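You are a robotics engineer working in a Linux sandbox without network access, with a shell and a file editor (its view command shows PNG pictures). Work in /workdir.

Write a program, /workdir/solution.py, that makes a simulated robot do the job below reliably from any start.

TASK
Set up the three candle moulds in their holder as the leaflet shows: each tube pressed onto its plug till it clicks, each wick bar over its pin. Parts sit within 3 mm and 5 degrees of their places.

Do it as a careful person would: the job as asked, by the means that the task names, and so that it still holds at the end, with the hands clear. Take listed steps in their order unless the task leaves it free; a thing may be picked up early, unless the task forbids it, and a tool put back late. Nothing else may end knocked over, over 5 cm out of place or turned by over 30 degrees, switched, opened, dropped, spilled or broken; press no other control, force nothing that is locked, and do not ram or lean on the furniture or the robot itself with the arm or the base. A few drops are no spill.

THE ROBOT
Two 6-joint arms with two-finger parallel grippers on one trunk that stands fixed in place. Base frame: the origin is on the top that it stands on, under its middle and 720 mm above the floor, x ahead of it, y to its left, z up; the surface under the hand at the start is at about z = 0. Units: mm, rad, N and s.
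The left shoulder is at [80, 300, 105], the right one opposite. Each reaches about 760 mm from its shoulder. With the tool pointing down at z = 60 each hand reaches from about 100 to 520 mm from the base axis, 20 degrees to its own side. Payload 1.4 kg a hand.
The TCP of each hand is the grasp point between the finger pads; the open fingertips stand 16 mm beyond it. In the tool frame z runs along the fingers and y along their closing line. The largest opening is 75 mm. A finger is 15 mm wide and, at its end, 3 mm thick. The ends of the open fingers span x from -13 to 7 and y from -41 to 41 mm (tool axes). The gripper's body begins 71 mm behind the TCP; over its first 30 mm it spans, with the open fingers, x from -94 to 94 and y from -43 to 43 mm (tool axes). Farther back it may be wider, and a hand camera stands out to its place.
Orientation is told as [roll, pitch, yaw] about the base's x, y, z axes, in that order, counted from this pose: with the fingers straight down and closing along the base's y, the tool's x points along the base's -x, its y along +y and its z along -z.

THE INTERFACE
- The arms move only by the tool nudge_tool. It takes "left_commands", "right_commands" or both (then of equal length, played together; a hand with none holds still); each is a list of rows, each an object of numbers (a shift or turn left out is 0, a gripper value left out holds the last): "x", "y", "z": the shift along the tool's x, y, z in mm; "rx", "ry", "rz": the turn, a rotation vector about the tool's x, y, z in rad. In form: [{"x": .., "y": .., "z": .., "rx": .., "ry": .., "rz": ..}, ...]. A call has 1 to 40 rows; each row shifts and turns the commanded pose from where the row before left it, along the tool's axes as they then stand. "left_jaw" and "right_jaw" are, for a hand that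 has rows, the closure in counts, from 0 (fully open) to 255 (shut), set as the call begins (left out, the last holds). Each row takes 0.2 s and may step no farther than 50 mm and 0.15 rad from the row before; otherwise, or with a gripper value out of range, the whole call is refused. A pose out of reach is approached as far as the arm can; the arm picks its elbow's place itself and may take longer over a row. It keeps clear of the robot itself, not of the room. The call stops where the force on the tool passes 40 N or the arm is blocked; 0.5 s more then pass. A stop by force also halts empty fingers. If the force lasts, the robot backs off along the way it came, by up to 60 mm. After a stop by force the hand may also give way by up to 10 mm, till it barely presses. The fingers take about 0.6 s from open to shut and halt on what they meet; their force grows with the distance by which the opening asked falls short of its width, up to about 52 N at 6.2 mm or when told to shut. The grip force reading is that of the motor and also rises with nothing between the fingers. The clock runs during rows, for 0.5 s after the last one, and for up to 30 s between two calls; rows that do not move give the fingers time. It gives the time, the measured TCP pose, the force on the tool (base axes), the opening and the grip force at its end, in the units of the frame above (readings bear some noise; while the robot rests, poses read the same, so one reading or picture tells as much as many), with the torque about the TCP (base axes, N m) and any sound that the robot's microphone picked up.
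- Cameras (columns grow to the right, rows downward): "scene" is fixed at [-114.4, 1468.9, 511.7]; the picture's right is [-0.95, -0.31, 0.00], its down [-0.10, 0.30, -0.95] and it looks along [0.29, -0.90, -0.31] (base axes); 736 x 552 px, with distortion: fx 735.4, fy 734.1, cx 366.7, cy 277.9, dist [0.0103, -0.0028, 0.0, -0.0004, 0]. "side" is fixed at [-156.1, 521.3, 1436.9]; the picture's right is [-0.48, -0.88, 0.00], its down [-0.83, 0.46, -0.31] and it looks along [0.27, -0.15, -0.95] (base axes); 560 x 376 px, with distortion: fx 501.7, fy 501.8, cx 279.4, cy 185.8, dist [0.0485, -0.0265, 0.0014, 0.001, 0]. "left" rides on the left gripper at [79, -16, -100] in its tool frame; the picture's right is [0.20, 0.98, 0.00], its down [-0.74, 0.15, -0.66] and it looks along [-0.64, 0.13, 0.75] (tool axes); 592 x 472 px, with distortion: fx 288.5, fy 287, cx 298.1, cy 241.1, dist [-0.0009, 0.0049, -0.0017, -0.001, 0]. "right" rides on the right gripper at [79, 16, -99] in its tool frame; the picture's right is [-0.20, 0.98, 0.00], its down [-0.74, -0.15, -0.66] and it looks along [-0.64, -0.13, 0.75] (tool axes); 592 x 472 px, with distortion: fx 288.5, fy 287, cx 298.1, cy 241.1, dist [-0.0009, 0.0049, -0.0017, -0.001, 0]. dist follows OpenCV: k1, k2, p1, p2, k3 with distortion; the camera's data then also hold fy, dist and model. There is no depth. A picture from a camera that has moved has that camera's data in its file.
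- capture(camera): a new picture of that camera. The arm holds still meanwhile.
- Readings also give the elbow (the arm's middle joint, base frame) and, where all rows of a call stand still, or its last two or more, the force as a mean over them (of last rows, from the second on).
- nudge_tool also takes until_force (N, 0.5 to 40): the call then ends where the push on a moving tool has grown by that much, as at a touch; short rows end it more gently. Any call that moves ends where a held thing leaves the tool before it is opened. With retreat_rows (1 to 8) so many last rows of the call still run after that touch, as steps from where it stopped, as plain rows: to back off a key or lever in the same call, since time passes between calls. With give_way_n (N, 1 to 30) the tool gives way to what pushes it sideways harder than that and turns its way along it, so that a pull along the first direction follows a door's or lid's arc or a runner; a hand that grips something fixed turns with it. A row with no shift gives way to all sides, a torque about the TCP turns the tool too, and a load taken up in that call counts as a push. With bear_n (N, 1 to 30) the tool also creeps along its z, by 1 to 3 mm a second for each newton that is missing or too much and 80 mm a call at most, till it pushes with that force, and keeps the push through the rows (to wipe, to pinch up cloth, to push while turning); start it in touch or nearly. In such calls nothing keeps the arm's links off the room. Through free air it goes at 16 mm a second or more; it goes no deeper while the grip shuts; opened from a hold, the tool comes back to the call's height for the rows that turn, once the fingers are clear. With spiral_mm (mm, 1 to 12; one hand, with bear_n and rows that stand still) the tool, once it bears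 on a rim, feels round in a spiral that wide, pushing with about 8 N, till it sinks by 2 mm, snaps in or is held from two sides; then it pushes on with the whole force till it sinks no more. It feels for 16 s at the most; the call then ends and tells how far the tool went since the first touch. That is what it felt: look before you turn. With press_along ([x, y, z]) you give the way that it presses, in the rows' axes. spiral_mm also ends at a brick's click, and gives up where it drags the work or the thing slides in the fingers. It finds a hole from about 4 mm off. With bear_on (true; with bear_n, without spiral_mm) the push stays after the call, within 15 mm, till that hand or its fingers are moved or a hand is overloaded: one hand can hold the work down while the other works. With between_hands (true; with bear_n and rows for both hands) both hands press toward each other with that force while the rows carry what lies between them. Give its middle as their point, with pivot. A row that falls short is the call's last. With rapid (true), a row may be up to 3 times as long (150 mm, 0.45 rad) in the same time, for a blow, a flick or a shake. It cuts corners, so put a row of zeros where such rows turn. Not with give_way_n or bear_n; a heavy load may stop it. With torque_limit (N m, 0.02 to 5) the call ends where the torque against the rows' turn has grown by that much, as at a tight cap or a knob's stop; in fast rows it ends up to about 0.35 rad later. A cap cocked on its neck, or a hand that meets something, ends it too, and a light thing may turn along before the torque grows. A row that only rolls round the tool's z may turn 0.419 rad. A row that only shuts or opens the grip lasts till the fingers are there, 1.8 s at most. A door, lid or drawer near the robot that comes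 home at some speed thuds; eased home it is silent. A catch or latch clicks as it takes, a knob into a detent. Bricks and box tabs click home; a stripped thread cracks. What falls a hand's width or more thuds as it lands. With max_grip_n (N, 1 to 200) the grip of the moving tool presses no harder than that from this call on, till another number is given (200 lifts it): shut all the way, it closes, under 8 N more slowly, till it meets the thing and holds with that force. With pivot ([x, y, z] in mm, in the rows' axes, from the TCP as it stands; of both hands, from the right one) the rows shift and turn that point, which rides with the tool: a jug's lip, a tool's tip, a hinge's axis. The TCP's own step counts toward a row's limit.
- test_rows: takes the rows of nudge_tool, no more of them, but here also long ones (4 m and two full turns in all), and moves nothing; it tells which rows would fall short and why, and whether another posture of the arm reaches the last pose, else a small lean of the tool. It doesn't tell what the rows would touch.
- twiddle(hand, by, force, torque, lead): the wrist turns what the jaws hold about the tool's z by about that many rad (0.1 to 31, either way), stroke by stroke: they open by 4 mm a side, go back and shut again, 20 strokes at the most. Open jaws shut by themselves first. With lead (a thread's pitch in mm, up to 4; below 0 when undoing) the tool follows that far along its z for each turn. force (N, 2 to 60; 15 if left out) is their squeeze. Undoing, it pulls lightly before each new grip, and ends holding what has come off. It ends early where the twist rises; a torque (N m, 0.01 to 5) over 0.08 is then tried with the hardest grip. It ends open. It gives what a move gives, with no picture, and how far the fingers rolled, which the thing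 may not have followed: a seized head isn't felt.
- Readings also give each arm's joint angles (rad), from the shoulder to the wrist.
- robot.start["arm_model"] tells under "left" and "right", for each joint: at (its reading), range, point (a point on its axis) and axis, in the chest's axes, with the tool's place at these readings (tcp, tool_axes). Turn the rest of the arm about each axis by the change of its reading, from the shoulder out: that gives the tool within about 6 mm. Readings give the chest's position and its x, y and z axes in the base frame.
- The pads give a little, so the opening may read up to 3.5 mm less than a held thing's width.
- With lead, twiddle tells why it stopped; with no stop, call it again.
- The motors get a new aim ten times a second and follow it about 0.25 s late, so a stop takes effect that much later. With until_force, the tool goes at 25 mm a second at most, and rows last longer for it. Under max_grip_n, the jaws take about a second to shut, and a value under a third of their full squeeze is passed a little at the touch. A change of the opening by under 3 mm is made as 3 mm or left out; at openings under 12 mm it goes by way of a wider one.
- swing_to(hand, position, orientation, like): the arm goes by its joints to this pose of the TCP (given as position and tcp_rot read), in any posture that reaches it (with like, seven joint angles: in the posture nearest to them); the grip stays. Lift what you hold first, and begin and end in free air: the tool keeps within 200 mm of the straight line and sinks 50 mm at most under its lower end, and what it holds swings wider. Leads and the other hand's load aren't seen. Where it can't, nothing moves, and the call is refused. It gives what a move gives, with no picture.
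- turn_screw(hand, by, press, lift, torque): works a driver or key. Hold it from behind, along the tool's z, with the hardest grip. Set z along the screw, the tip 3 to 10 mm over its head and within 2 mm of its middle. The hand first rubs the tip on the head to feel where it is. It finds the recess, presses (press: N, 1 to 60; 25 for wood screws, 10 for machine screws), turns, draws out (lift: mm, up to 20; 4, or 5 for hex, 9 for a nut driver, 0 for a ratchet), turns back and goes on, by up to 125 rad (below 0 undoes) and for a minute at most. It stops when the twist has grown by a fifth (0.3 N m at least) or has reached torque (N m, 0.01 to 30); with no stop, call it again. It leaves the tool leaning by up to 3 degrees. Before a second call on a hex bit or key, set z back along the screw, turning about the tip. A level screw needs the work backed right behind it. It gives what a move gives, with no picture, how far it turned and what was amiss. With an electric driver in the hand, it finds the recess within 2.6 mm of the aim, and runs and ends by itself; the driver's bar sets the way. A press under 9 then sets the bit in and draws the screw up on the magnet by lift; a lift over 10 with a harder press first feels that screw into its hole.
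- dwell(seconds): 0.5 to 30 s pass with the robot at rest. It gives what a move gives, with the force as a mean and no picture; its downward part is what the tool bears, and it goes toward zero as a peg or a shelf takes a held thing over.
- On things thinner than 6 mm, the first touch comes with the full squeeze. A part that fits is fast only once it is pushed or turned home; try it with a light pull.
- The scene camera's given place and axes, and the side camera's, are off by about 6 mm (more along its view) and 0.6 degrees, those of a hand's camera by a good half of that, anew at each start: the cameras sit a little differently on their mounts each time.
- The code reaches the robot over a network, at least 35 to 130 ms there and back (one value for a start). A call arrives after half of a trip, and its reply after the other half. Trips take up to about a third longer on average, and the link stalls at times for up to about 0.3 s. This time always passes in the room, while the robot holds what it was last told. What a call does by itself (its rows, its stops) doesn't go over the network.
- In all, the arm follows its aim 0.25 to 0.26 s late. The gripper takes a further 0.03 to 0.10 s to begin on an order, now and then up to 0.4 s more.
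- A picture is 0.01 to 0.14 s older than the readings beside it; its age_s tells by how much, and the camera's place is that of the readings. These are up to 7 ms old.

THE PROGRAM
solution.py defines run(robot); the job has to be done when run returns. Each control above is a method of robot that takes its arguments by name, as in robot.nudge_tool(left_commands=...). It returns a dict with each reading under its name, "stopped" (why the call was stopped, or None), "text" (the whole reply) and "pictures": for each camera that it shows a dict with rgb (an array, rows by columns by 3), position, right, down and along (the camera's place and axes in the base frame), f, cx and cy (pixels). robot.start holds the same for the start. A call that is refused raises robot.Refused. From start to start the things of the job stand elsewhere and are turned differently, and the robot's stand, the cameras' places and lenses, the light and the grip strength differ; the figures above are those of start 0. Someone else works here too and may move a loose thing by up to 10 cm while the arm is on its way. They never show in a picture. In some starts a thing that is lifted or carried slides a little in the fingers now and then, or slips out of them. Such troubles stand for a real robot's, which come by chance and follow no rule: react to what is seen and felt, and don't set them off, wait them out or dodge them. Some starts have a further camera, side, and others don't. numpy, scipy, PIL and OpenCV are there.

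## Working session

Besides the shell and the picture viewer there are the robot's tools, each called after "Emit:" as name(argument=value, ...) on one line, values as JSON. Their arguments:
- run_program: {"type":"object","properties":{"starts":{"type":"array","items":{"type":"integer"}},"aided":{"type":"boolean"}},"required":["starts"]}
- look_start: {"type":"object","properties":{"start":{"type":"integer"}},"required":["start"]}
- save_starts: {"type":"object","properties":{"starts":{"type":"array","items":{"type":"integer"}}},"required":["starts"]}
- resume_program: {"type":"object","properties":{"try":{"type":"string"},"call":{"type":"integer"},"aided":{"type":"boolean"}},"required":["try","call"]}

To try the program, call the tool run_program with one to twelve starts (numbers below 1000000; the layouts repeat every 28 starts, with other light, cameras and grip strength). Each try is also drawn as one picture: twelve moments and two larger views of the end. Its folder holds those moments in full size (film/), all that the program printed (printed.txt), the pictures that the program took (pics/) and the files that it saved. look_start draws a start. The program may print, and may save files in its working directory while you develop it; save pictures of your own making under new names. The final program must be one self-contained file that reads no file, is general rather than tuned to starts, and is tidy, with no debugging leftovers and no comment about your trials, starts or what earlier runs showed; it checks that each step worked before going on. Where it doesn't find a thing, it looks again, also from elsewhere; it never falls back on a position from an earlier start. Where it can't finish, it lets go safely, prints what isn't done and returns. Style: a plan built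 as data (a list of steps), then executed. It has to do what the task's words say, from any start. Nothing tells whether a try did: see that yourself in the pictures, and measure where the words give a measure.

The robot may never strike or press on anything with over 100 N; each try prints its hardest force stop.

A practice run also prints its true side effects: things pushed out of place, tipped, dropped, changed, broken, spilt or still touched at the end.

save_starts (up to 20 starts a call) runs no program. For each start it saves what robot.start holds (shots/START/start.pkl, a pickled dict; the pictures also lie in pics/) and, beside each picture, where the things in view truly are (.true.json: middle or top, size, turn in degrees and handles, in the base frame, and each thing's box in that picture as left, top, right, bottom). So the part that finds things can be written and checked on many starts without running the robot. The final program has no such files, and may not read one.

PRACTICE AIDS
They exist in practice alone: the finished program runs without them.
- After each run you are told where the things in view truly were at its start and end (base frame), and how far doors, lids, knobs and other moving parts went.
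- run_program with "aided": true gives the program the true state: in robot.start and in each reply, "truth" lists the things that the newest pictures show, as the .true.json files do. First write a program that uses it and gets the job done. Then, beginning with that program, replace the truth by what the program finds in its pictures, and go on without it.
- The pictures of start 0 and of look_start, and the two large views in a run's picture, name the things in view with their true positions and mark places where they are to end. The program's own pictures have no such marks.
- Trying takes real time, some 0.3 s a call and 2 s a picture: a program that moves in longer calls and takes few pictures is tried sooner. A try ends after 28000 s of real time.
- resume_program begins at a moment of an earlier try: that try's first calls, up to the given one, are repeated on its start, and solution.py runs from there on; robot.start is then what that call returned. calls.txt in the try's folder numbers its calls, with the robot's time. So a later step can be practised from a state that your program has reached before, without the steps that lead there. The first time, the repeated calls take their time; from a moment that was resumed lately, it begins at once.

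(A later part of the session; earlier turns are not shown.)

```bash
cd /workdir && cat src/e_arm.py src/f_scene.py
```

```text
# ---------------------------------------------------------------- moving an arm

LEVERS = np.array([450., 450., 400., 260., 220., 130.])  # about how far the hand moves for a radian of each joint
SAG = np.array([0, .06, .085, .3, .65, .35]) * DEG  # how far a joint bends for each N m
PLAY = np.array([.14, .1, .1, .2, .2, .25]) * DEG
PERCH = np.array([0, -24, 97, 81, 90, 0]) * DEG
MOUNT_SPREAD = np.r_[2.5, 2.5, 5.5, [.4 * DEG] * 3]
ERROR_SPREAD = np.r_[np.array([.6, .6, .7, 2.5, 2.5, 4]) * DEG, SAG / 3 + 1e-6, MOUNT_SPREAD, 1.5, 1.5, 1.5, .004, .006, 1e-6]
STANCE = np.array([0, 0, 1.5, 0, -.5 * DEG, 0])  # how the arms stand off their readings on average


class Arm:
    """An arm whose true joint angles and camera mount differ from the readings by errors that are calibrated.

    errors holds six joint offsets, six corrections of SAG, the camera's twist on its mount and the twist of the
    whole arm about the place of its TCP at the start, where the readings are nearly true.
    """

    def __init__(self, robot, name):
        self.robot, self.name, self.side = robot, name, SIDES[name]
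        self.lag = np.array([-FRICTION, FRICTION])
        self.held, self.held_width, self.heard = None, 0., ''
        self.note(robot.start)
        self.aim = self.first = self.read
        self.home_swing, self.is_home = self.read[0], True
        self.calibrate(np.zeros(len(ERROR_SPREAD)))

    def note(self, reply):
        pose = shift(*reply[f'{self.name}_position'])
        pose[:3, :3] = Rotation.from_euler('xyz', reply[f'{self.name}_tcp_rot']).as_matrix()
        self.read = joints_for(self.side, pose @ DOWN)
        self.opening = reply[f'{self.name}_opening']
        self.force = np.array(reply[f'{self.name}_ft_force'])

    def calibrate(self, errors):
        self.errors, self.mount = errors, camera_mount(self.side) @ twist(errors[12:18])
        read, true = links(self.side, np.array([self.first, self.true_joints(self.first)]))[5][:, :3, 3]
        self.base = shift(*read) @ twist(STANCE + errors[18:]) @ shift(*-true)

    def true_joints(self, read):
        return read + self.errors[:6] + (SAG + self.errors[6:12]) * weight_torques(self.side, read)

    def read_joints(self, true):
        read = true - self.errors[:6]
        for _ in range(2):
            read = read + true - self.true_joints(read)
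        return read

    def frames(self, joints):
        return [self.base @ frame for frame in links(self.side, joints)]

    def joints_for(self, tool):
        return joints_for(self.side, inverse(self.base) @ tool)

    def camera(self, read):
        return self.frames(self.true_joints(read))[5] @ self.mount

    @property
    def joints(self):
        return self.true_joints(self.read)

    def perch(self, swing):
        """A posture with the hand held high, close over the arm's foot."""
        return self.true_joints(PERCH + np.multiply.outer(swing, np.eye(6)[0]))

    @property
    def home(self):
        return self.perch(self.home_swing)

    @property
    def tool(self):
        return self.frames(self.joints)[5]

    @property
    def has_dropped(self):
        return self.held is not None and self.opening < self.held_width / 3

    def solids(self, joints):
        frames = self.frames(joints)
        return [solid.at(frames[link]) for link, solid in LINK_BOXES]

    def slack(self, joints):
        """How far postures stay from the joints' limits and from a stretched elbow; negative if out of reach."""
        read = joints - self.errors[:6]
        return np.nan_to_num(np.minimum(np.minimum(read - JOINT_LOW, JOINT_HIGH - read).min(-1),
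                                        (joints[..., 2] - .45) / 2), nan=-1)

    def send(self, aims, **options):
        """Leads the motors' aim through these postures, one row for each."""
        for first in range(0, len(aims), 40):
            batch = np.vstack([self.aim, aims[first:first + 40]])
            poses = links(self.side, batch)[5]
            rows = [dict(zip(('x', 'y', 'z', 'rx', 'ry', 'rz'), step)) for step in untwist(inverse(poses[:-1]) @ poses[1:]).tolist()]
            reply = self.robot.nudge_tool(**{f'{self.name}_commands': rows}, **options)
            self.note(reply)
            self.heard += str(reply.get('heard', ''))
            stopped = reply['stopped'] or ('out of reach' in reply['text'] and 'out of reach')
            self.aim = self.read if stopped else batch[-1]
            if self.has_dropped:
                raise Trouble(f'the {self.held.name} has slipped out of the fingers')
            if stopped:
                raise Trouble(f'the {self.name} arm was stopped: {stopped}')

    def paced(self, postures, pace):
        """Spaces postures along a way: about pace mm a row, with an easy start and end."""
        steps = untwist(inverse(links(self.side, postures[:-1])[5]) @ links(self.side, postures[1:])[5])
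        rows = np.r_[0, np.cumsum(np.maximum(length(steps[:, :3]) / pace, length(steps[:, 3:]) / min(.1, pace / 220)))]
        gaps = np.ones(int(np.ceil(rows[-1] + 1.7)))
        gaps[[0, -1]] = .3
        gaps[[1, -2]] *= .85
        marks = np.cumsum(gaps) / gaps.sum() * rows[-1]
        return np.transpose([np.interp(marks, rows, column) for column in postures.T])

    def follow(self, legs, pace=32., learn=True):
        """Goes along ways in joint space, aiming ahead by what friction makes each joint trail."""
        anchor, lead, heading, aims = self.read, self.aim - self.read, np.zeros(6, int), []
        for target in self.read_joints(np.vstack([self.paced(leg, pace) for leg in legs])):
            moving = np.abs(target - anchor) > .03 * DEG
            heading = np.where(moving, np.sign(target - anchor).astype(int), heading)
            lead = np.where(moving, self.lag[np.maximum(heading, 0), range(6)], lead)
            anchor = np.where(moving, target, anchor)
            aims.append(target + lead)
        self.send(np.array(aims + aims[-1:]))
        for joint in np.flatnonzero(heading * learn):
            trail, way = (self.aim - self.read)[joint], max(heading[joint], 0)
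            if abs(trail - heading[joint] * FRICTION[joint]) < FRICTION[joint] + .5 * DEG:
                self.lag[way, joint] += .6 * (trail - self.lag[way, joint])

    def go_straight(self, pose, pace=12., learn=True):
        way = self.joints_for(between(self.tool, pose, np.linspace(0, 1, 13)))
        if np.isnan(way).any():
            raise NoWay(f'the {self.name} arm cannot reach there')
        self.follow([way], pace, learn)

    def settle(self, pose, tolerance, point=np.eye(4)):
        """Goes to a pose nearby until a point that rides with the tool is within the tolerance."""
        for _ in range(3):
            if apart(self.tool @ point, pose @ point) < tolerance:
                break
            self.go_straight(pose, 8.)

    def set_jaws(self, opening):
        counts = int(round(255 * (1 - np.clip(opening / WIDEST, 0, 1))))
        self.send(np.tile(self.aim, (5, 1)), **{f'{self.name}_jaw': counts})


# ---------------------------------------------------------------- what is where, and the ways between

class Scene:
    """The things as last seen.  Until all parts are found, the room that the tallest could fill is avoided."""

    def __init__(self, robot):
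        self.robot, self.random = robot, np.random.default_rng(1)
        self.arms = [Arm(robot, name) for name in SIDES]
        self.holder, self.leaflet, self.table, self.walls = Holder(), Leaflet(), None, []
        self.lenses = {}
        self.plugs = [Plug(mould, self.holder) for mould in MOULDS]
        self.tubes = [Tube(plug) for plug in self.plugs]
        self.bars = [Bar(plug, tube) for plug, tube in zip(self.plugs, self.tubes)]
        self.parts = self.plugs + self.tubes + self.bars

    def things(self, skip=()):
        return [thing for thing in [self.holder, self.leaflet] + self.parts
                if thing.pose is not None and thing not in skip and all(thing is not arm.held for arm in self.arms)]

    def solids(self, skip=()):
        return [solid for thing in self.things(skip) for solid in thing.solids_at()]

    def floor(self):
        """The height below which things may stand that have not been found."""
        missing = [part for part in self.parts if part.pose is None]
        return max([0.] + [np.ptp(np.vstack([solid.corners() for solid in part.solids])[:, Z]) + 8 for part in missing])

    @contextlib.contextmanager
    def foreseeing(self, part):
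        """For a while, the scene is as it will be when this part's turn comes."""
        poses = {each: each.pose for each in self.parts[:self.parts.index(part)]}
        for each in poses:
            each.pose = self.holder.pose @ each.seat
        try:
            yield
        finally:
            for each, pose in poses.items():
                each.pose = pose

    def other(self, arm):
        return self.arms[self.arms[0] is arm]

    def clearance(self, arm, joints, opening, load=None, skip=()):
        """For each posture, the room that the arm and its load (spheres in the tool's frame) have to spare.

        Things in skip do not count, and the other arm is taken to be at home.
        """
        frames, other = arm.frames(joints), self.other(arm)
        fixed = [(solid, 0) for solid in self.walls] + [(solid, 10) for solid in MAST + arm_foot(other.side)]
        fixed += [(solid, 40) for solid in other.solids(other.home)]
        foot, floor = [(solid, 8) for solid in arm_foot(arm.side)], box((-3e3, -3e3, -1e3), (3e3, 3e3, self.floor()))
        wide = [(solid, 6) for solid in self.solids(skip) + [floor]]
        close = [(solid, 0) for solid, _ in wide]
        groups = [(frames[1], LINK_SPHERES[1], wide[:-1]), (frames[2], LINK_SPHERES[2], wide + foot),
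                  (frames[3], LINK_SPHERES[3], wide + foot), (frames[5], hand_spheres(arm.side), wide + foot),
                  (frames[5], finger_spheres(opening), close + foot)]
        if load is not None:
            groups.append((frames[5], load, close + foot))
        room = np.full(len(joints), 50.)
        for frame, spheres, solids in groups:
            narrow(room, frame, spheres, solids + fixed)
            if frame is frames[5]:
                narrow(room, inverse(frames[1]) @ frame, spheres, [(LINK_BOXES[0][1], 14)])
        return room

    def postures(self, arm, count):
        """Random postures with the hand pointing downward or outward."""
        low, high = np.array([[-80, -45, 30, -10, 50, -112], [95, 55, 140, 70, 130, 112]]) * DEG
        joints = self.random.uniform(low, high, (count, 6))
        joints[:, 3] = np.pi - joints[:, 1] - joints[:, 2] - joints[:, 3]
        return joints[arm.slack(joints) > 3 * DEG]

    def waypoints(self, arm, ends, count):
        """Postures for a road map: above the ends, near them, between them and anywhere."""
        noise = self.random.normal(size=(count, 6)) * self.random.uniform(20, 170, (count, 1)) / LEVERS
        along = np.clip(self.random.uniform(-.4, 1.4, (count, 1)), 0, 1)
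        lifted = arm.joints_for((shift(z=[[30], [60], [100], [150]]) @ arm.frames(ends)[5]).reshape(-1, 4, 4))
        nodes = np.vstack([along * ends[0] + (1 - along) * ends[1] + noise, self.postures(arm, count // 4)])
        nodes = np.vstack([lifted, self.random.permutation(nodes)])
        return nodes[arm.slack(nodes) > 2 * DEG]

    def route(self, arm, goal, load):
        """Legs in joint space from the arm's posture to the goal, on a lazily checked road map."""
        ends = np.array([arm.joints, goal])
        at_ends = self.clearance(arm, ends, arm.opening, load) - 1.5

        def is_free(joints):
            needed = np.minimum((at_ends + margin / 150 * length((joints[:, None] - ends) * LEVERS)).min(1), margin)
            return self.clearance(arm, joints, arm.opening, load) > needed

        def leg(a, b):
            return np.linspace(a, b, int(length((b - a) * LEVERS) / 12) + 3)

        def shortened(stops):
            last = next(k for k in range(len(stops) - 1, 0, -1) if k == 1 or is_free(leg(stops[0], stops[k])).all())
            return [leg(stops[0], stops[last])] + (shortened(stops[last:]) if last < len(stops) - 1 else [])

        for count, margin in ((150, 18), (500, 12), (900, 7)):
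            if is_free(leg(*ends)).all():
                return [leg(*ends)]
            nodes = self.waypoints(arm, ends, 3 * count)
            nodes = np.vstack([ends, nodes[is_free(nodes)][:count]])
            cost, checked = length((nodes[:, None] - nodes) * LEVERS) ** 2 + 1e4, set()
            for _ in range(count // 2):
                previous = dijkstra(cost, indices=1, return_predecessors=True)[1]
                stops = [0]
                while stops[-1] > 1 or len(stops) == 1:
                    stops.append(previous[stops[-1]])
                if stops[-1] < 0:
                    break
                for a, b in zip(stops, stops[1:]):
                    if (a, b) not in checked and not is_free(leg(nodes[a], nodes[b])).all():
                        cost[a, b] = cost[b, a] = 0
                    checked.add((a, b))
                if cost[stops[:-1], stops[1:]].all():
                    return shortened(nodes[stops])
        raise NoWay(f'there is no free way for the {arm.name} arm')

    def travel(self, arm, goal):
        """Only one arm is away from home at a time."""
        self.send_home(self.other(arm))
        legs = self.route(arm, goal, None if arm.held is None else arm.held.spheres(arm.held.grip))
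        arm.is_home = False
        arm.follow(legs)
        return legs

    def send_home(self, arm):
        if not arm.is_home:
            self.travel(arm, arm.home)
            arm.is_home = True

    def shoot(self, camera):
        """Takes a picture with a fixed camera, or with an arm's."""
        arm = camera if isinstance(camera, Arm) else None
        name = arm.name if arm else camera
        picture = self.robot.capture(camera=name)['pictures'][name]
        shot = Shot(picture, arm.camera(arm.read) if arm else camera_pose(picture))
        solids = MAST + [solid for each in self.arms
                         for solid in arm_foot(each.side) + each.solids(each.joints)[:2 if each is arm else None]]
        shot.unobstructed = shot.without([solid.corners() for solid in solids], 5)
        shot.free = shot.unobstructed
        if arm:
            shot.arm, shot.read, shot.opening = arm, arm.read, arm.opening
            shot.place()
            self.lenses[arm] = shot
        return shot

    def unhidden(self, shot, skip=()):
        """The pixels of a shot that show neither the robot nor a known thing."""
        return shot.without([apply(thing.pose, thing.hull()) for thing in self.things(skip)], 2)

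    def view(self, arm, joints, points, near=420.):
        """For each posture, how well the hand's camera would see each of these points (0 to 1)."""
        lens = copy.copy(self.lenses[arm])
        lens.unobstructed, lens.opening = np.pad(np.ones(np.subtract(lens.free.shape, 24), np.uint8), 12), WIDEST
        lens.place()
        cameras = arm.frames(joints)[5] @ arm.mount
        offsets = points - cameras[:, None, :3, 3]
        seen = sample(lens.free, lens.project(apply(lens.pose @ inverse(cameras), points)))
        return seen * ramp(length(offsets), near + 340, near) * ramp(-unit(offsets)[..., Z], .35, .65)

    def in_sight(self, arm, joints, point, skip):
        """For each posture, whether nothing stands between the hand's camera and the point."""
        eyes = (arm.frames(joints)[5] @ arm.mount)[:, None, :3, 3]
        lines = point + np.linspace(.1, 1, 16)[:, None] * (eyes - point)
        return np.min([solid.distance(lines) for solid in self.solids(skip) + MAST + arm_foot(1) + arm_foot(-1)], (0, 2)) > 6
```

```bash
cd /workdir && cat src/g_survey.py src/h_survey.py
```

```text
# ---------------------------------------------------------------- calibrating the arms

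Sighting = namedtuple('Sighting', 'in_camera whitening')
LOOSE = np.array([25, 25, 20, .08, .08, .08])


class Calibration:
    """The fingers show how each hand's camera is mounted, and the holder shows how each arm is bent."""

    def __init__(self, scene):
        self.scene, self.mounts, self.sightings = scene, {}, {}

    def count(self, arm):
        return sum(shot.arm is arm for shot in self.sightings)

    def fit_mount(self, arm, shots):
        """Fits the outline of the fingers to the arm's pictures."""
        tools = [shot.tool for shot in shots]
        outlines = [apply(tool, finger_outline(shot.opening)) for shot, tool in zip(shots, tools)]
        brightness = [np.log(cv2.GaussianBlur(shot.rgb, (0, 0), 1).mean(2, dtype=np.float32) + 12) for shot in shots]

        def mount(motion):
            for shot, tool in zip(shots, tools):
                shot.pose = tool @ camera_mount(arm.side) @ twist(motion)

        def contrast(offset):
            mount(np.r_[offset, 0, 0, 0])
            total = 0
            for shot, outline, image in zip(shots, outlines, brightness):
                pixels = shot.project(outline)
                across = 2 * unit(pixels[:, 1] - pixels[:, 0]) @ [[0, 1], [-1, 0]]
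                total += np.minimum(np.abs(np.diff(sample(image, pixels[:, 0] + [across, -across]), axis=0)), .5).sum()
            return total

        def residual(motion):
            mount(motion)
            return np.concatenate([np.sum((shot.project(outline[found, 0]) - pixels) * normal, 1)
                                   for shot, outline, (found, pixels, normal) in zip(shots, outlines, edges)]) / .6

        sideways = np.arange(-9, 9.1, 1.5)
        motion = np.r_[max(itertools.product(sideways, sideways, range(-18, 19, 4)), key=contrast), 0, 0, 0]
        for reach in (5, 3, 2):
            mount(motion)
            edges = [shot.find_edges(outline, reach) for shot, outline in zip(shots, outlines)]
            motion, information = least_squares(residual, motion, MOUNT_SPREAD, reach / 2.5)
        self.mounts[arm] = motion, np.linalg.cholesky(information / len(shots) + 1e-6 * np.eye(6)).T
        arm.calibrate(np.r_[arm.errors[:12], motion, arm.errors[18:]])
        for shot in shots:
            shot.place()

    def sight_holder(self, shot):
        """Fits the holder in a hand's picture and, if it fits well, calibrates anew."""
        scene, holder = self.scene, self.scene.holder
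        shot.place()
        if shot.shows(apply(holder.pose, holder.edges(None)[:, 0])).mean() < .5:
            return
        pose, starts = holder.pose, [holder.pose]
        for spread in (1, .4, .2) if self.count(shot.arm) < 4 else (.3,):
            wobble = scene.random.normal(size=(30, 6)) * [0, 0, 14, .05, .05, .05] * spread
            overlap, pose = shot.overlap(holder, np.r_[[pose], pose @ twist(wobble)], shot.free, 90 * spread)
            starts.append(pose)
        flips = [np.eye(4)] + ([] if self.sightings else [shift(-10) @ turn(Z, np.pi)])
        fit, flip = max(((shot.fit(holder, start @ flip, LOOSE, scene.solids([holder]), reaches=(8, 5, 3, 2, 2)), flip)
                         for start in starts for flip in flips), key=lambda each: each[0].count)
        if overlap < .6 or fit.support < .65 or fit.count < 110:
            return
        holder.pose = holder.pose @ flip
        origins, axes = joint_axes(shot.arm.side, shot.arm.frames(shot.read))
        play = np.c_[np.cross(axes, fit.pose[:3, 3] - origins), axes].T * PLAY
        covariance = inverse(fit.information + np.diag(LOOSE ** -2.)) + play @ play.T + np.diag([.04] * 3 + [1e-7] * 3)
        self.sightings[shot] = Sighting(inverse(shot.pose) @ fit.pose, inverse(np.linalg.cholesky(covariance)))
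        self.solve()

    def misses(self, arm):
        """For each of an arm's sightings, how far it is from the holder's pose, in standard deviations."""
        shots = [shot for shot in self.sightings if shot.arm is arm]
        if not shots:
            return {}
        pose = self.scene.holder.pose
        seen = arm.camera(np.array([shot.read for shot in shots])) @ [self.sightings[shot].in_camera for shot in shots]
        offsets = np.c_[seen[:, :3, 3] - pose[:3, 3], untwist(seen @ inverse(pose))[:, 3:]]
        return {shot: self.sightings[shot].whitening @ offset for shot, offset in zip(shots, offsets)}

    def solve(self):
        """Solves for both arms' errors and the holder's place, so that all sightings agree."""
        arms, holder = self.scene.arms, self.scene.holder
        before = holder.pose

        def residual(x):
            holder.pose, rows = shift(x[0], x[1]) @ before @ turn(Z, x[2]), []
            for arm, errors in zip(arms, x[3:].reshape(2, -1)):
                arm.calibrate(errors)
                motion, whitening = self.mounts[arm]
                rows += [whitening @ (errors[12:18] - motion), *self.misses(arm).values()]
            return np.concatenate(rows)

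        x = np.r_[0, 0, 0, arms[0].errors, arms[1].errors]
        for softness in (30, 2.5):
            x = least_squares(residual, x, np.r_[60, 60, .2, ERROR_SPREAD, ERROR_SPREAD], softness, 2)[0]
        residual(x)

    def review(self, arm):
        """Fits anew the sightings that disagree with the rest, and drops those that still do."""
        for again in (True, False):
            for shot, miss in self.misses(arm).items():
                if length(miss) > 7:
                    del self.sightings[shot]
                    self.solve()
                    if again:
                        self.sight_holder(shot)


# ---------------------------------------------------------------- finding things

Find = namedtuple('Find', 'score part pose')
ON_TABLE = np.array([12, 12, 2, .01, .01, .2])


class Survey:
    """Takes pictures from wherever they are needed, and finds the things in them."""

    def __init__(self, scene):
        self.scene, self.calibration, self.shots = scene, Calibration(scene), []

    def shots_of(self, *arms):
        return [shot for shot in self.shots if shot.arm in arms]

    def look_from(self, arm, joints):
        self.scene.travel(arm, joints)
        if arm.opening < WIDEST - 3:
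            arm.set_jaws(WIDEST)
        self.shots.append(self.scene.shoot(arm))
        return self.shots[-1]

    def look_from_best(self, arm, joints, worth):
        """Looks from the worthiest of these postures that the arm can get to."""
        for index in np.argsort(-worth)[:6]:
            with contextlib.suppress(NoWay):
                return self.look_from(arm, joints[index])
        raise NoWay(f'the {arm.name} hand finds no place to look from')

    def rise(self, arm):
        """Straight up, clear of any pin between the fingers, and then back over the arm's own foot."""
        start, heading = arm.tool, turn(Z, -arm.side * arm.read[0])
        high = shift(z=225 - start[Z, 3]) @ start
        high[:3, :3] = (heading @ turn(Y, -22 * DEG) @ inverse(heading) @ start)[:3, :3]
        arm.go_straight(high, 25.)
        arm.go_straight(arm.frames(arm.home)[5], 30.)

    def choose_home(self, arm):
        """A perch that is swung as far outward as the room allows."""
        swings = np.arange(-60, 31, 10) * DEG
        arm.home_swing, arm.is_home = swings[np.argmax(self.scene.clearance(arm, arm.perch(swings), arm.opening) > 30)], False

    def find_furniture(self):
        """Places the holder, the leaflet, the table and, beyond its long edges, walls to keep away from."""
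        scene = self.scene
        for shot in self.shots_of(*scene.arms):
            shot.place()
        if not self.calibration.sightings:
            score, pose = best_place(self.shots, HOLDER_PROBES, np.arange(0, 180, 5) * DEG)
            scene.holder.pose = pose if score > 1 else None
        score, pose = best_place(self.shots, LEAFLET_PROBES, np.arange(0, 360, 5) * DEG)
        scene.leaflet.pose = pose if score > .6 else None
        if scene.holder.pose is not None:
            table = (colour_map(self.shots, TABLE, 0.)[0] > .6).astype(np.uint8)
            patches = cv2.connectedComponents(cv2.morphologyEx(table, cv2.MORPH_OPEN, np.ones((9, 9))))[1]
            cells = MAP[patches == 1 + np.argmax(np.bincount(patches.ravel())[1:])]
            low, high = np.percentile((cells - scene.holder.pose[:2, 3]) @ scene.holder.pose[:2, :2], [.3, 99.7], axis=0)
            scene.table = box((*low, -50), (*high, 0)).at(scene.holder.pose)
            scene.walls = [box((-2e3, y, -1e3), (2e3, y + 500, 2e3)).at(scene.holder.pose) for y in (low[Y] - 530, high[Y] + 30)]

    def study_holder(self, arm):
        """Calibrates an arm on the holder, seen from postures that differ as much as they can."""
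        scene, calibration = self.scene, self.calibration
        for shot in self.shots_of(arm):
            calibration.sight_holder(shot)
        for _ in range(14):
            if calibration.count(arm) >= 6:
                calibration.review(arm)
            if calibration.count(arm) >= 6:
                return
            joints = self.lookouts(arm)
            seen = scene.view(arm, joints, apply(scene.holder.pose, scene.holder.edges(None)[::8, 0])).mean(1)
            used = np.array([shot.read for shot in self.shots_of(arm)])
            novelty = length((joints[:, None] - used) * [1, 1, 1, 1, 1.2, .5]).min(1)
            calibration.sight_holder(self.look_from_best(arm, joints, seen ** 4 * novelty))
        raise Trouble(f'the {arm.name} hand does not see the holder well enough')

    def lookouts(self, arm):
        scene = self.scene
        joints = scene.postures(arm, 2500)
        joints = joints[(joints[:, 1] < 30 * DEG) & (arm.frames(joints)[5][:, Z, 3] > 190)]
        return joints[scene.clearance(arm, joints, WIDEST) > 25]

    def look_further(self, shots, interest=None):
        """Looks at those parts of the table within reach that these shots show least."""
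        scene = self.scene
        cells = np.dstack([MAP, 0 * MAP[..., 0]])[::8, ::8].reshape(-1, 3)
        reach = np.min([length(cells - ARM_BASE * (1, side, 0)) for side in SIDES.values()], 0)
        gaps = np.min([solid.distance(cells) for solid in scene.solids() + MAST + arm_foot(1) + arm_foot(-1)], 0)
        wanted = (scene.table.distance(cells) < 1) & (reach < 780) & (cells[:, X] > -200) & (gaps > 15)
        seen = colour_map(shots, TABLE, 0., [scene.unhidden(shot) for shot in shots])[1][::8, ::8].ravel()
        need = (np.exp(-seen / .2) * (interest(cells) if interest else 1))[wanted]
        offers = []
        for arm in scene.arms:
            joints = self.lookouts(arm)
            offers.append((arm, joints, scene.view(arm, joints, cells[wanted]) @ need * (.7 if arm.is_home else 1)))
        return self.look_from_best(*max(offers, key=lambda offer: offer[2].max()))

    def peaks(self, share):
        """Places on the table where a map is highest."""
        peaks = (share > .3) & (share == cv2.dilate(share, np.ones((9, 9))))
        places = MAP[peaks][np.argsort(-share[peaks])]
        return places[self.scene.table.distance(np.c_[places, 0 * places[:, 0]]) < 1][:14]

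    def seeds(self, shots, frees):
        """Places where the shots agree on what may be a missing part, each with the parts that it could be."""
        scene = self.scene
        for parts, height in ((scene.plugs, 12), (scene.tubes, 28), (scene.bars, 13)):
            if any(part.pose is None for part in parts):
                share = cv2.GaussianBlur(colour_map(shots, parts[0].colour, height, frees)[0], (0, 0), 1.2)
                yield from ((place, parts) for place in self.peaks(share))
        for tube in scene.tubes:
            if tube.pose is None:
                pattern = np.subtract(*rim_pattern(tube, MAP_STEP))
                share = cv2.filter2D(colour_map(shots, GLINT, 2 * tube.half, frees)[0], -1, 1.5 * pattern)
                yield from ((place, scene.tubes) for place in self.peaks(share)[:3])

    def identify(self, part, place, shots, frees, skip=()):
        """The best pose of a part near a place, for each of the ways in which it may rest."""
        point = np.r_[place, 15]
        around = point + np.r_[[(0, 0, 0)], ring(25, 0, 8)[:, 0]]
        worth = [sample(free, shot.project(around)[None]).mean() ** 2 / max(shot.pixel_size(point), .6)
                 for shot, free in zip(shots, frees)]
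        views = [(shots[k], frees[k], worth[k]) for k in np.argsort(worth)[::-1][:3] if worth[k] > .15 * max(worth)]
        finds = []
        for rest in part.rests if views else ():
            poses = shift(*place) @ turn(Z, np.arange(0, 180, 12 if part.shows_heading(rest) else 180) * DEG) @ rest
            shot, free, _ = views[0]
            score, pose = shot.overlap(part, poses, free, 35)
            if score > .35:
                fit = shot.fit(part, pose, ON_TABLE, self.scene.solids([part, *skip]), reaches=(4, 3, 2))
                scores = [shot.overlap(part, [fit.pose], free, 6)[0] for shot, free, _ in views]
                score = .7 * np.average(scores, weights=[view[2] for view in views]) + .3 * fit.support
                finds.append(Find(score, part, part.rested(fit.pose)))
        return finds

    def find_parts(self, shots):
        """Gives each missing part the pose that suits it best, as long as no better claim lies there."""
        scene = self.scene
        frees = [scene.unhidden(shot) for shot in shots]
        finds = [find for place, parts in self.seeds(shots, frees) for part in parts if not part.is_seated
                 for find in self.identify(part, place, shots, frees)]
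        self.finds = finds  #DBG
        claimed = []
        for score, part, pose in sorted(finds, key=lambda find: -find.score):
            if score > .6 and not any(part.colour == other.part.colour and apart(pose, other.pose) < 35 for other in claimed):
                claimed.append(Find(score, part, pose))
                if part.pose is None:
                    part.pose = pose

    def search(self, since, interest=None):
        """Finds the missing parts in the hands' shots from this one on, and takes more until it has them all."""
        for _ in range(14):
            shots = [shot for shot in self.shots[since:] if shot.arm]
            if shots:
                self.find_parts(shots)
            missing = [part.name for part in self.scene.parts if part.pose is None]
            if not missing:
                return
            print('   missing', missing)  #DBG
            self.look_further(shots, interest)
        raise Trouble(f'not found: {", ".join(missing)}')

    def inspect(self, part, arm, joints):
        """Looks at a part from a posture close to this one.  If it is gone, it is sought, first of all nearby."""
        scene, last = self.scene, part.pose
        noise = scene.random.normal(size=(1500, 6)) * scene.random.uniform(10, 110, (1500, 1)) / LEVERS
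        noise = noise[(arm.slack(joints + noise) > 4 * DEG) & (arm.frames(joints + noise)[5][:, Z, 3] > 110)]
        noise = noise[scene.clearance(arm, joints + noise, WIDEST) > 22]
        points, middle = apply(last, part.hull()[::3]), apply(last, part.hull()).mean(0)
        worth = scene.view(arm, joints + noise, points, 220.).mean(1) ** 3 * scene.in_sight(arm, joints + noise, middle, [part])
        worth *= 2 + scene.view(arm, joints + noise, middle + ring(90, 0, 12)[:, 0]).mean(1) - length(noise * LEVERS) / 400
        since, part.pose = len(self.shots), last
        shot = self.look_from_best(arm, joints + noise, worth)
        kin = [other for other in scene.parts if other.colour == part.colour and not other.is_seated]
        finds = [find for other in kin for find in self.identify(other, last[:2, 3], [shot], [scene.unhidden(shot, [part])], [part])]
        best = max(finds, key=lambda find: find.score, default=Find(0, None, None))
        print('    inspect', part.name, [(f.part.name, round(float(f.score), 2)) for f in finds], None if best.part is None else best.pose[:2, 3] - last[:2, 3])  #DBG
        part.pose = None
        if best.score > .62:
            best.part.pose = best.pose
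        self.search(since, lambda cells: .05 + np.exp(-(length(cells - middle) / 160) ** 2))

    def begin(self):
        scene = self.scene
        for arm in scene.arms:
            self.shots.append(scene.shoot(arm))
            self.rise(arm)
        self.shots += [scene.shoot(name) for name in scene.robot.start['pictures'] if name not in SIDES]
        for arm in scene.arms:
            for swing in (70, 35, 0):
                self.look_from(arm, arm.perch(swing * DEG))
            arm.is_home = True
            self.calibration.fit_mount(arm, self.shots_of(arm))
        self.find_furniture()
        for arm in scene.arms:
            self.choose_home(arm)
            scene.send_home(arm)
        for arm in scene.arms:
            self.study_holder(arm)
        self.find_furniture()
        for _ in range(4):
            self.look_further(self.shots_of(*scene.arms))
        self.find_furniture()
        self.search(0)
```

```bash
cd /workdir && cat src/i_planner.py src/j_handling.py; cat dev/x3.py dev/rec.py dev/mk.sh dev/p1.py dev/rp.py dev/pics.py
```

```text
# ---------------------------------------------------------------- choosing how to take a part, and where to put it

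Stop = namedtuple('Stop', 'pose lift is_seat')  # a place for a part, and how far it comes down onto it
Stance = namedtuple('Stance', 'pose askew opening')  # the part's pose, turned to suit a hold, and how the jaws meet it
Move = namedtuple('Move', 'arm hold width source target stop')
LIFT = 35.


class Planner:
    """Finds a hold that suits both ends of a move.  Where there is none, the part is put down on the way."""

    def __init__(self, scene):
        self.scene = scene

    def seat(self, part):
        return Stop(shift(z=part.release) @ self.scene.holder.pose @ part.seat, part.lift - part.release, True)

    def source(self, part):
        """Where a part is, and how far it has to be lifted to come free."""
        is_near_seat = length((part.pose - self.scene.holder.pose @ part.seat)[:2, 3]) < 12
        return Stop(part.pose, part.lift if is_near_seat else LIFT, False)

    def stances(self, arm, part, holds, stop, askew=Part.askew, daring=0.):
        """For each hold, the cost of having the part at this stop in it, and the best stance."""
        choices = [(stop.pose @ symmetry, error, cost) for symmetry in part.turns for error, cost in askew]
        poses, errors, extra = map(np.array, zip(*choices))
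        tools = (poses @ errors)[:, None] @ holds.poses
        costs = extra[:, None] + (holds.seat_costs if stop.is_seat else 0) + 6 * np.abs(tools[..., Z, Y])
        costs = only((tools[..., Z, Z] < 0) & (np.abs(tools[..., Z, Y]) < .72), costs)
        costs[extra > 0] += only(holds.widths < 20, 0)
        chosen = np.isfinite(costs)
        tools, widths = tools[chosen], np.broadcast_to(holds.widths, costs.shape)[chosen]
        widths = widths + np.broadcast_to(12 * (extra[:, None] > 0), costs.shape)[chosen]
        ways = arm.joints_for(np.stack([tools, tools @ shift(z=-part.back_off), shift(z=stop.lift / 2) @ tools, shift(z=stop.lift) @ tools]))
        slack = arm.slack(ways).min(0) / DEG + daring / 2
        cost = only(slack > 3, np.maximum(0, 14 - slack) / 3)
        left, openings, penalty = np.isfinite(cost), np.zeros(len(cost)), np.full(len(cost), np.inf)
        for width, gap in itertools.product(set(widths), (24, 12, 6)):
            opening, tried = min(WIDEST, width + gap), left & (widths == width)
            if tried.any():
                room = self.scene.clearance(arm, ways[:, tried].reshape(-1, 6), opening, skip=[part]).reshape(4, -1).min(0)
                offer = np.full(len(cost), np.inf)
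                offer[tried] = only(room + daring > 1, 24 / (np.clip(room, 0, 20) + 1) + 24 / (opening - width) - 4 * np.minimum(room, 0))
                openings, penalty = np.where(offer < penalty, opening, openings), np.minimum(offer, penalty)
                left[tried] = room < 6
        costs[chosen] += cost + penalty
        jaws = np.zeros(costs.shape)
        jaws[chosen] = openings
        best = costs.argmin(0), np.arange(len(holds.poses))
        return costs[best], [Stance(poses[k], errors[k], opening) for k, opening in zip(best[0], jaws[best])]

    def ease(self, part, stop):
        """The cost of the best hold on a part at a stop."""
        return min((self.stances(arm, part, part.holds, stop)[0] + part.holds.costs).min() for arm in self.scene.arms)

    def spots(self, part, count=7):
        """Free places on the table in easy reach, well apart from each other."""
        scene = self.scene
        cells = np.dstack([MAP, 0 * MAP[..., 0]])[::5, ::5].reshape(-1, 3)
        cells = cells[(scene.table.distance(cells) < 1) & (cells[:, X] > 60)]
        solids = scene.solids([part]) + MAST + arm_foot(1) + arm_foot(-1)
        gaps = np.min([solid.distance(cells + (0, 0, z)) for solid in solids for z in (10, 100)], 0)
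        gaps = np.minimum(gaps, np.min([wall.distance(cells) for wall in scene.walls], 0) - 70)
        reach = np.array([length(cells[:, :2] - ARM_BASE[:2] * (1, side)) for side in SIDES.values()])
        worth = np.minimum(gaps, 130) - .35 * np.abs(reach - 360).min(0) - .1 * np.abs(reach - 360).max(0)
        worth, spots = np.where(gaps > 40 + np.ptp(part.hull(), axis=0).max() / 2, worth, -np.inf), []
        while len(spots) < count and worth.max() > -np.inf:
            spots.append(cells[np.argmax(worth)])
            worth[length(cells - spots[-1]) < 90] = -np.inf
        return spots

    def table_stops(self, part):
        """For each way of resting, stops on the table."""
        spots = self.spots(part)
        return [[Stop(shift(*spot) @ turn(Z, heading * DEG) @ rest, LIFT, False) for spot in spots
                 for heading in range(0, 180, 30 if part.shows_heading(rest) else 180)] for rest in part.rests]

    def next_move(self, part, goals):
        """The first move on the cheapest way that takes a part to one of these stops."""
        arms, holds, stops, best = self.scene.arms, part.holds, [self.source(part)], None
        for askew, daring in ((Part.askew, 0), (part.askew, 0), (part.askew, 4)):
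            tables = [[self.stances(arm, part, holds, stops[0], askew, daring) for arm in arms]]
            easiest = min(cost.min() for cost, _ in tables[0])
            if easiest < 12 + 15 * (len(askew) > 1):
                break
        for stage, enough in zip([goals] + self.table_stops(part), itertools.chain([22], itertools.repeat(50))):
            stops += stage
            tables += [[self.stances(arm, part, holds, stop) for arm in arms] for stop in stage]
            costs = np.array([[cost for cost, _ in table] for table in tables])
            moves = costs[:, None] + costs + holds.costs + 6
            cheapest = moves.min((2, 3))
            total, previous, _ = dijkstra(np.where(np.isfinite(cheapest), cheapest, 0), indices=range(1, len(goals) + 1),
                                          return_predecessors=True, min_only=True)
            if total[0] < np.inf:
                to = previous[0]
                k, hold = np.unravel_index(np.argmin(moves[0, to]), costs.shape[1:])
                best = Move(arms[k], holds.poses[hold], holds.widths[hold], tables[0][k][1][hold], tables[to][k][1][hold], stops[to])
                self.debug = round(total[0]), round(moves[0, to].min())  #DBG
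            if total[0] < easiest + enough or easiest == np.inf:
                break
        if best is None:
            raise Trouble(f'there is no way to take the {part.name} to its place')
        return best

    def open_stops(self, part):
        """Stops on the table from which a part will be easy to take when its turn comes."""
        stops = self.table_stops(part)[0]
        with self.scene.foreseeing(part):
            return [stop for stop in stops if self.ease(part, stop) < 7]

    def move_as_held(self, arm, stops):
        """The cheapest move that takes the held part, just as it sits in the fingers, to one of these stops."""
        part = arm.held
        holds = Holds(inverse(part.grip)[None], np.array([arm.held_width]), 0, 0)
        offers = []
        for stop in stops:
            (cost,), (stance,) = self.stances(arm, part, holds, stop, daring=4)
            change = length((arm.joints_for(shift(z=stop.lift) @ stance.pose @ holds.poses[0]) - arm.joints) * LEVERS)
            offers += [(cost + change / 100, Move(arm, holds.poses[0], arm.held_width, None, stance, stop))] * int(cost < np.inf)
        if not offers:
            raise NoWay(f'the {part.name} cannot be put down as it is held')
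        return min(offers, key=lambda offer: offer[0])[1]


# ---------------------------------------------------------------- taking and placing parts

NEARLY_KNOWN = np.array([4, 4, 2, .006, .006, .05])
IN_HAND = np.array([3, .4, 3, .008, .05, .008])
IN_SEAT = np.array([2, 2, 3, .04, .04, .1])
FEELERS = [(0, 0)] * 3 + [(radius * np.cos(2.4 * k), radius * np.sin(2.4 * k)) for k in range(13) for radius in [.5 * (k + 2) ** .5]]


def mm_deg(pose):  #DBG
    return untwist(pose) * [1, 1, 1, 57.3, 57.3, 57.3]  #DBG


class Handling:
    """Fine moves go by the latest picture, so that what is left of an arm's errors cancels out."""

    def __init__(self, survey):
        self.survey, self.scene, self.planner = survey, survey.scene, Planner(survey.scene)

    def see(self, shot, thing, pose, spread=NEARLY_KNOWN, about=None):
        """Where a shot shows a thing, or a stack, that should be close to this pose."""
        held = shot.arm.held
        others = self.scene.solids(getattr(thing, 'things', [thing])) + (held.solids_at(shot.tool @ held.grip) if held else [])
        frame = shift(*(pose if about is None else about)[:3, 3])
        fit = shot.fit(thing, pose, spread, others, frame, (2, 3, 2, 2), slide=12)
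        print('    see', thing.name, round(fit.support, 2), fit.count, mm_deg(inverse(frame) @ fit.pose @ inverse(pose) @ frame))  #DBG
        if fit.support < .4:
            raise Trouble(f'the {thing.name} is not seen where it should be')
        return fit.pose

    def see_held(self, shot):
        """Finds how the part sits between the fingers."""
        part = shot.arm.held
        fit = shot.fit(part, shot.tool @ part.grip, IN_HAND, self.scene.solids(), shot.tool, (2, 3, 2, 2), slide=12)
        print('    held', part.name, round(fit.support, 2), fit.count, mm_deg(inverse(shot.tool) @ fit.pose @ inverse(part.grip)))  #DBG
        if fit.support < .4:
            raise Trouble(f'the {part.name} is not seen in the hand')
        part.grip = inverse(shot.tool) @ fit.pose

    def grasp(self, part, move):
        scene, arm, pose = self.scene, move.arm, move.source.pose
        scene.travel(arm, arm.joints_for(pose @ move.hold @ shift(z=-part.back_off)))
        arm.set_jaws(move.source.opening)
        for gap in (18, 0):
            pose = self.see(scene.shoot(arm), part, pose)
            arm.go_straight(pose @ move.hold @ shift(z=-gap))
            arm.settle(pose @ move.hold @ shift(z=-gap), 1.5)
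        arm.set_jaws(0)
        print('    opening', arm.opening, 'grip', arm.robot.log[-1][2][arm.name + '_gripper_force'])  #DBG
        if not max(move.width - 4.5, 1) < arm.opening < move.width + 2:
            raise Trouble(f'the fingers have missed the {part.name}')
        arm.held, part.grip = part, inverse(arm.tool) @ pose
        part.grip[Y, 3] = inverse(move.hold)[Y, 3]
        part.grip[:3, :3] = inverse(move.hold)[:3, :3]

    def carry(self, part, move):
        arm = move.arm
        self.see_held(self.scene.shoot(arm))
        self.scene.travel(arm, arm.joints_for(shift(z=move.stop.lift) @ move.target.pose @ move.hold))
        self.see_held(self.scene.shoot(arm))

    def let_go(self, arm, opening):
        part, arm.held = arm.held, None
        part.pose = arm.tool @ part.grip
        arm.set_jaws(opening)
        arm.go_straight(arm.tool @ shift(z=-part.back_off))

    def put_down(self, part, move):
        arm = move.arm
        goal = move.target.pose @ inverse(part.grip)
        arm.go_straight(shift(z=7) @ goal)
        arm.settle(shift(z=7) @ goal, 1.5)
        arm.go_straight(shift(z=-1.5) @ goal, 4., learn=False)
        self.let_go(arm, move.target.opening)
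        part.pose = part.rested(part.pose)

    def bring(self, part):
        """Takes a part, by way of the table if need be, until it hangs over its seat."""
        for _ in range(4):
            move = self.planner.next_move(part)
            self.survey.inspect(part, move.arm, move.arm.joints_for(move.source.pose @ move.hold @ shift(z=-55)))
            move = self.planner.next_move(part)
            print(len(self.scene.robot.log), 'move', part.name, move.arm.name, 'w', move.width, 'hold', move.hold[:3, 3], round(np.arcsin(-move.hold[2, 0]) / DEG), 'to', move.stop.pose[:3, 3], move.stop.is_seat, self.planner.debug)  #DBG
            self.grasp(part, move)
            move.arm.go_straight(shift(z=LIFT) @ move.arm.tool)
            self.carry(part, move)
            if move.stop.is_seat:
                return move
            self.put_down(part, move)
        raise Trouble(f'the {part.name} does not get to its place')

    def insert(self, part, move):
        """Lines the held part up and lowers it lightly, again and again until it enters.  Gives its pose in the seat."""
        arm, holder = move.arm, self.scene.holder
        seat, seen = shift(z=-part.release) @ move.target.pose, holder.pose
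        for offset in FEELERS:
            arm.go_straight(shift(*offset, part.entry + 6) @ seat @ inverse(part.grip), 15.)
            shot = self.scene.shoot(arm)
            self.see_held(shot)
            seen = self.see(shot, part.base, seen, about=seat @ part.tip)
            seat = shift(*(seen @ part.seat @ part.tip - seat @ part.tip)[:3, 3]) @ seat
            goal = shift(*offset) @ seat @ inverse(part.grip)
            arm.settle(shift(z=part.entry + 5) @ goal, .8, part.grip @ part.tip)
            print('    hover', (arm.tool @ part.grip @ part.tip - seat @ part.tip)[:3, 3])  #DBG
            arm.go_straight(shift(z=part.entry - 6) @ goal, 3., learn=False)
            print(len(self.scene.robot.log), '   tap', np.round(offset, 1), (arm.tool @ part.grip @ part.tip - seat @ part.tip)[:3, 3], 'entry', part.entry, arm.force)  #DBG
            if (arm.tool @ part.grip @ part.tip - seat @ part.tip)[Z, 3] < part.entry - 2.5:
                return shift(*offset) @ seat
        raise Trouble(f'the {part.name} does not go in')

    def press(self, arm, part, seat):
        """Aims below the seat by as much as the joints give under a growing force along the tube, until it clicks."""
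        joints = arm.joints_for(shift(z=(seat - arm.tool @ part.grip)[Z, 3]) @ arm.tool)
        give = joint_torques(arm.side, arm.frames(joints), seat[:3, 3], np.array([0, 0, -1.])) / STIFFNESS
        rest, arm.heard = arm.read_joints(joints), ''
        print('    give', give / DEG)  #DBG
        for force in range(4, 37, 4):
            arm.send(np.linspace(arm.aim, rest + force * give, 5)[1:])
            print(len(self.scene.robot.log), '   press', force, mm_deg(inverse(shift(*seat[:3, 3])) @ arm.tool @ part.grip @ inverse(seat) @ shift(*seat[:3, 3])), arm.force, arm.heard, [k for k in arm.robot.log[-1][2] if 'left' not in k and 'right' not in k and 'chest' not in k][2:])  #DBG
            if 'click' in arm.robot.log[-1][2]['text']:
                print(arm.robot.log[-1][2]['text'][-200:])  #DBG
                break
        arm.send(np.linspace(arm.aim, rest, 8)[1:])

    def check(self, shot, part):
        """Measures how a part sits on its base."""
        seat = self.see(shot, part.base, self.scene.holder.pose, about=part.pose) @ part.seat
        offset = inverse(seat) @ self.see(shot, part, seat, IN_SEAT)
        print('  check', part.name, mm_deg(offset))  #DBG

    def install(self, part):
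        move = self.bring(part)
        arm, seat = move.arm, self.insert(part, move)
        if isinstance(part, Tube):
            self.press(arm, part, seat)
            self.see_held(self.scene.shoot(arm))  #DBG
        else:
            arm.go_straight(shift(z=part.release - 1.5) @ seat @ inverse(part.grip), 5., learn=False)
        print('    down', (arm.tool @ part.grip - seat)[:3, 3], arm.force)  #DBG
        self.let_go(arm, move.target.opening)
        part.pose, part.is_seated = self.scene.holder.pose @ part.seat, True
        self.check(self.scene.shoot(arm), part)


def body(robot):
    scene=Scene(robot);sv=Survey(scene);sv.begin();h=Handling(sv)
    for p in scene.plugs[::-1]+scene.tubes[::-1]+scene.bars[::-1]:
        h.install(p)
    for a in scene.arms: scene.send_home(a)
run=recorded(body)
# ---- development only: records every call
import pickle as _pickle, traceback as _tb, time as _time
np.set_printoptions(precision=2, suppress=True, linewidth=180)
class Recorder:
    def __init__(s, robot): s.robot, s.start, s.Refused, s.log, s.truth = robot, robot.start, robot.Refused, [('start', {}, robot.start)], robot.start.get('truth')
    def __getattr__(s, name):
        def call(**kw):
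            r = getattr(s.robot, name)(**kw); s.log.append((name, kw, r))
            if r.get('truth'): s.truth = r['truth']
            if r.get('stopped'): print('   [call %d stopped: %s]' % (len(s.log) - 1, r['text'][:300]))
            return r
        return call
def recorded(body):
    def run(robot):
        rec = Recorder(robot); t = _time.process_time()
        try: body(rec)
        except Exception: print(_tb.format_exc())
        print('calls', len(rec.log), 'cpu', round(_time.process_time() - t))
        for e in rec.log:
            for p in e[2].get('pictures', {}).values(): p['rgb'] = cv2.imencode('.png', p['rgb'])[1]
        _pickle.dump(rec.log, open('log.pkl', 'wb'))
    return run
#!/bin/sh
cd /workdir; cat src/*.py dev/rec.py dev/$1.py > solution.py; python3 -c "import ast;ast.parse(open('solution.py').read())"
from ld import *
from multiprocessing import Pool
def tilt(m): return np.arcsin(-m.hold[2,0])/DEG
def desc(m): return f"{m.arm.name[0]}w{m.width:.0f}t{tilt(m):.0f}"+('*' if not np.allclose(m.source.askew,np.eye(4)) else '')
def one(s):
    scene=scene_from_truth(s);pl=Planner(scene);line=[];T=time.time();n=0
    for p in scene.parts:
        with scene.foreseeing(p): later=pl.ease(p,pl.source(p))
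        if later>14 and pl.ease(p,pl.source(p))<later-4:
            try: m=pl.next_move(p,pl.open_stops(p));line.append(f'ASIDE {p.name} {later:.0f} c{pl.debug[0]} {desc(m)}');p.pose=m.stop.pose;n+=1
            except Trouble: line.append('ASIDE FAIL '+p.name)
    for p in scene.parts:
        out=[];cost=None;at=p.pose[:2,3].round()
        for _ in range(4):
            try: m=pl.next_move(p,[pl.seat(p)])
            except Trouble:
                out.append('FAIL-'+('seat' if pl.ease(p,pl.source(p))<np.inf else 'source'));p.pose=pl.seat(p).pose;cost=999;break
            cost=cost or pl.debug[0];n+=1
            out.append(desc(m))
            p.pose=m.stop.pose
            if m.stop.is_seat: break
        if cost>45 or len(out)>2 or '*' in out[0] or (isinstance(p,Tube) and tilt(m)>40): line.append(f'{p.name}{at} c{cost} '+'>'.join(out))
    return f'{s} ({time.time()-T:.0f}s, {n}) '+' | '.join(line)
if __name__=='__main__':
    with Pool(2) as pool:
        for r in pool.imap(one,[int(a) for a in sys.argv[1:]] or LAYOUTS): print(r,flush=True)
"""Replays a run through the very solution.py that made it, and keeps every fit."""
import sys,glob,pickle,types,io,contextlib,numpy as np,cv2
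sys.path.insert(0,'/workdir/dev')
from ld import Replay,End,save,sheet,label
def replay(run,stop=10**9):
    d=sorted(glob.glob(f'/workdir/runs/{run}*'))[0];m=types.ModuleType('old');exec(open(d+'/solution.py').read(),m.__dict__)
    r=Replay(run,stop);fits=[];box={}
    class R(m.Recorder): pass
    rec=R(r);fit0=m.Shot.fit;init0=m.Survey.__init__
    def fit(self,thing,pose,*a,**k):
        f=fit0(self,thing,pose,*a,**k);fits.append((r.i,self,thing,pose,a,k,f));return f
    def init(self,scene): init0(self,scene);box['sv']=self
    m.Shot.fit=fit;m.Survey.__init__=init
    with contextlib.redirect_stdout(io.StringIO()):
        try: m.body(rec)
        except End: pass
        except Exception as e: box['error']=e
    m.Shot.fit=fit0
    return m,box['sv'],fits
def draw(m,shot,items,k=2,crop=None):
    im=cv2.resize(shot.rgb,None,fx=k,fy=k,interpolation=cv2.INTER_CUBIC)
    for thing,pose,others in items:
        sm=shot.visible_edges(thing,pose,others)
        for u in shot.project(m.apply(pose,sm[:,0])): cv2.circle(im,tuple(np.round((u+.5)*k-.5).astype(int).tolist()),1,(0,255,255),-1)
    return im if crop is None else im[crop[1]*k:crop[3]*k,crop[0]*k:crop[2]*k]
from ld import *
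# pics.py cols RUN:a-b ...
cols=int(sys.argv[1]);ims=[]
for spec in sys.argv[2:]:
    run,r=spec.split(':');a,b=map(int,r.split('-'));log=loadlog(run)
    ims+=[label(p['rgb'].copy(),f'{run} {i} {n}') for i,e in enumerate(log) if a<=i<=b and e[0]=='capture' for n,p in e[2]['pictures'].items()]
save('pics/a.png',sheet(ims,cols,1600//cols if cols>2 else None))
```

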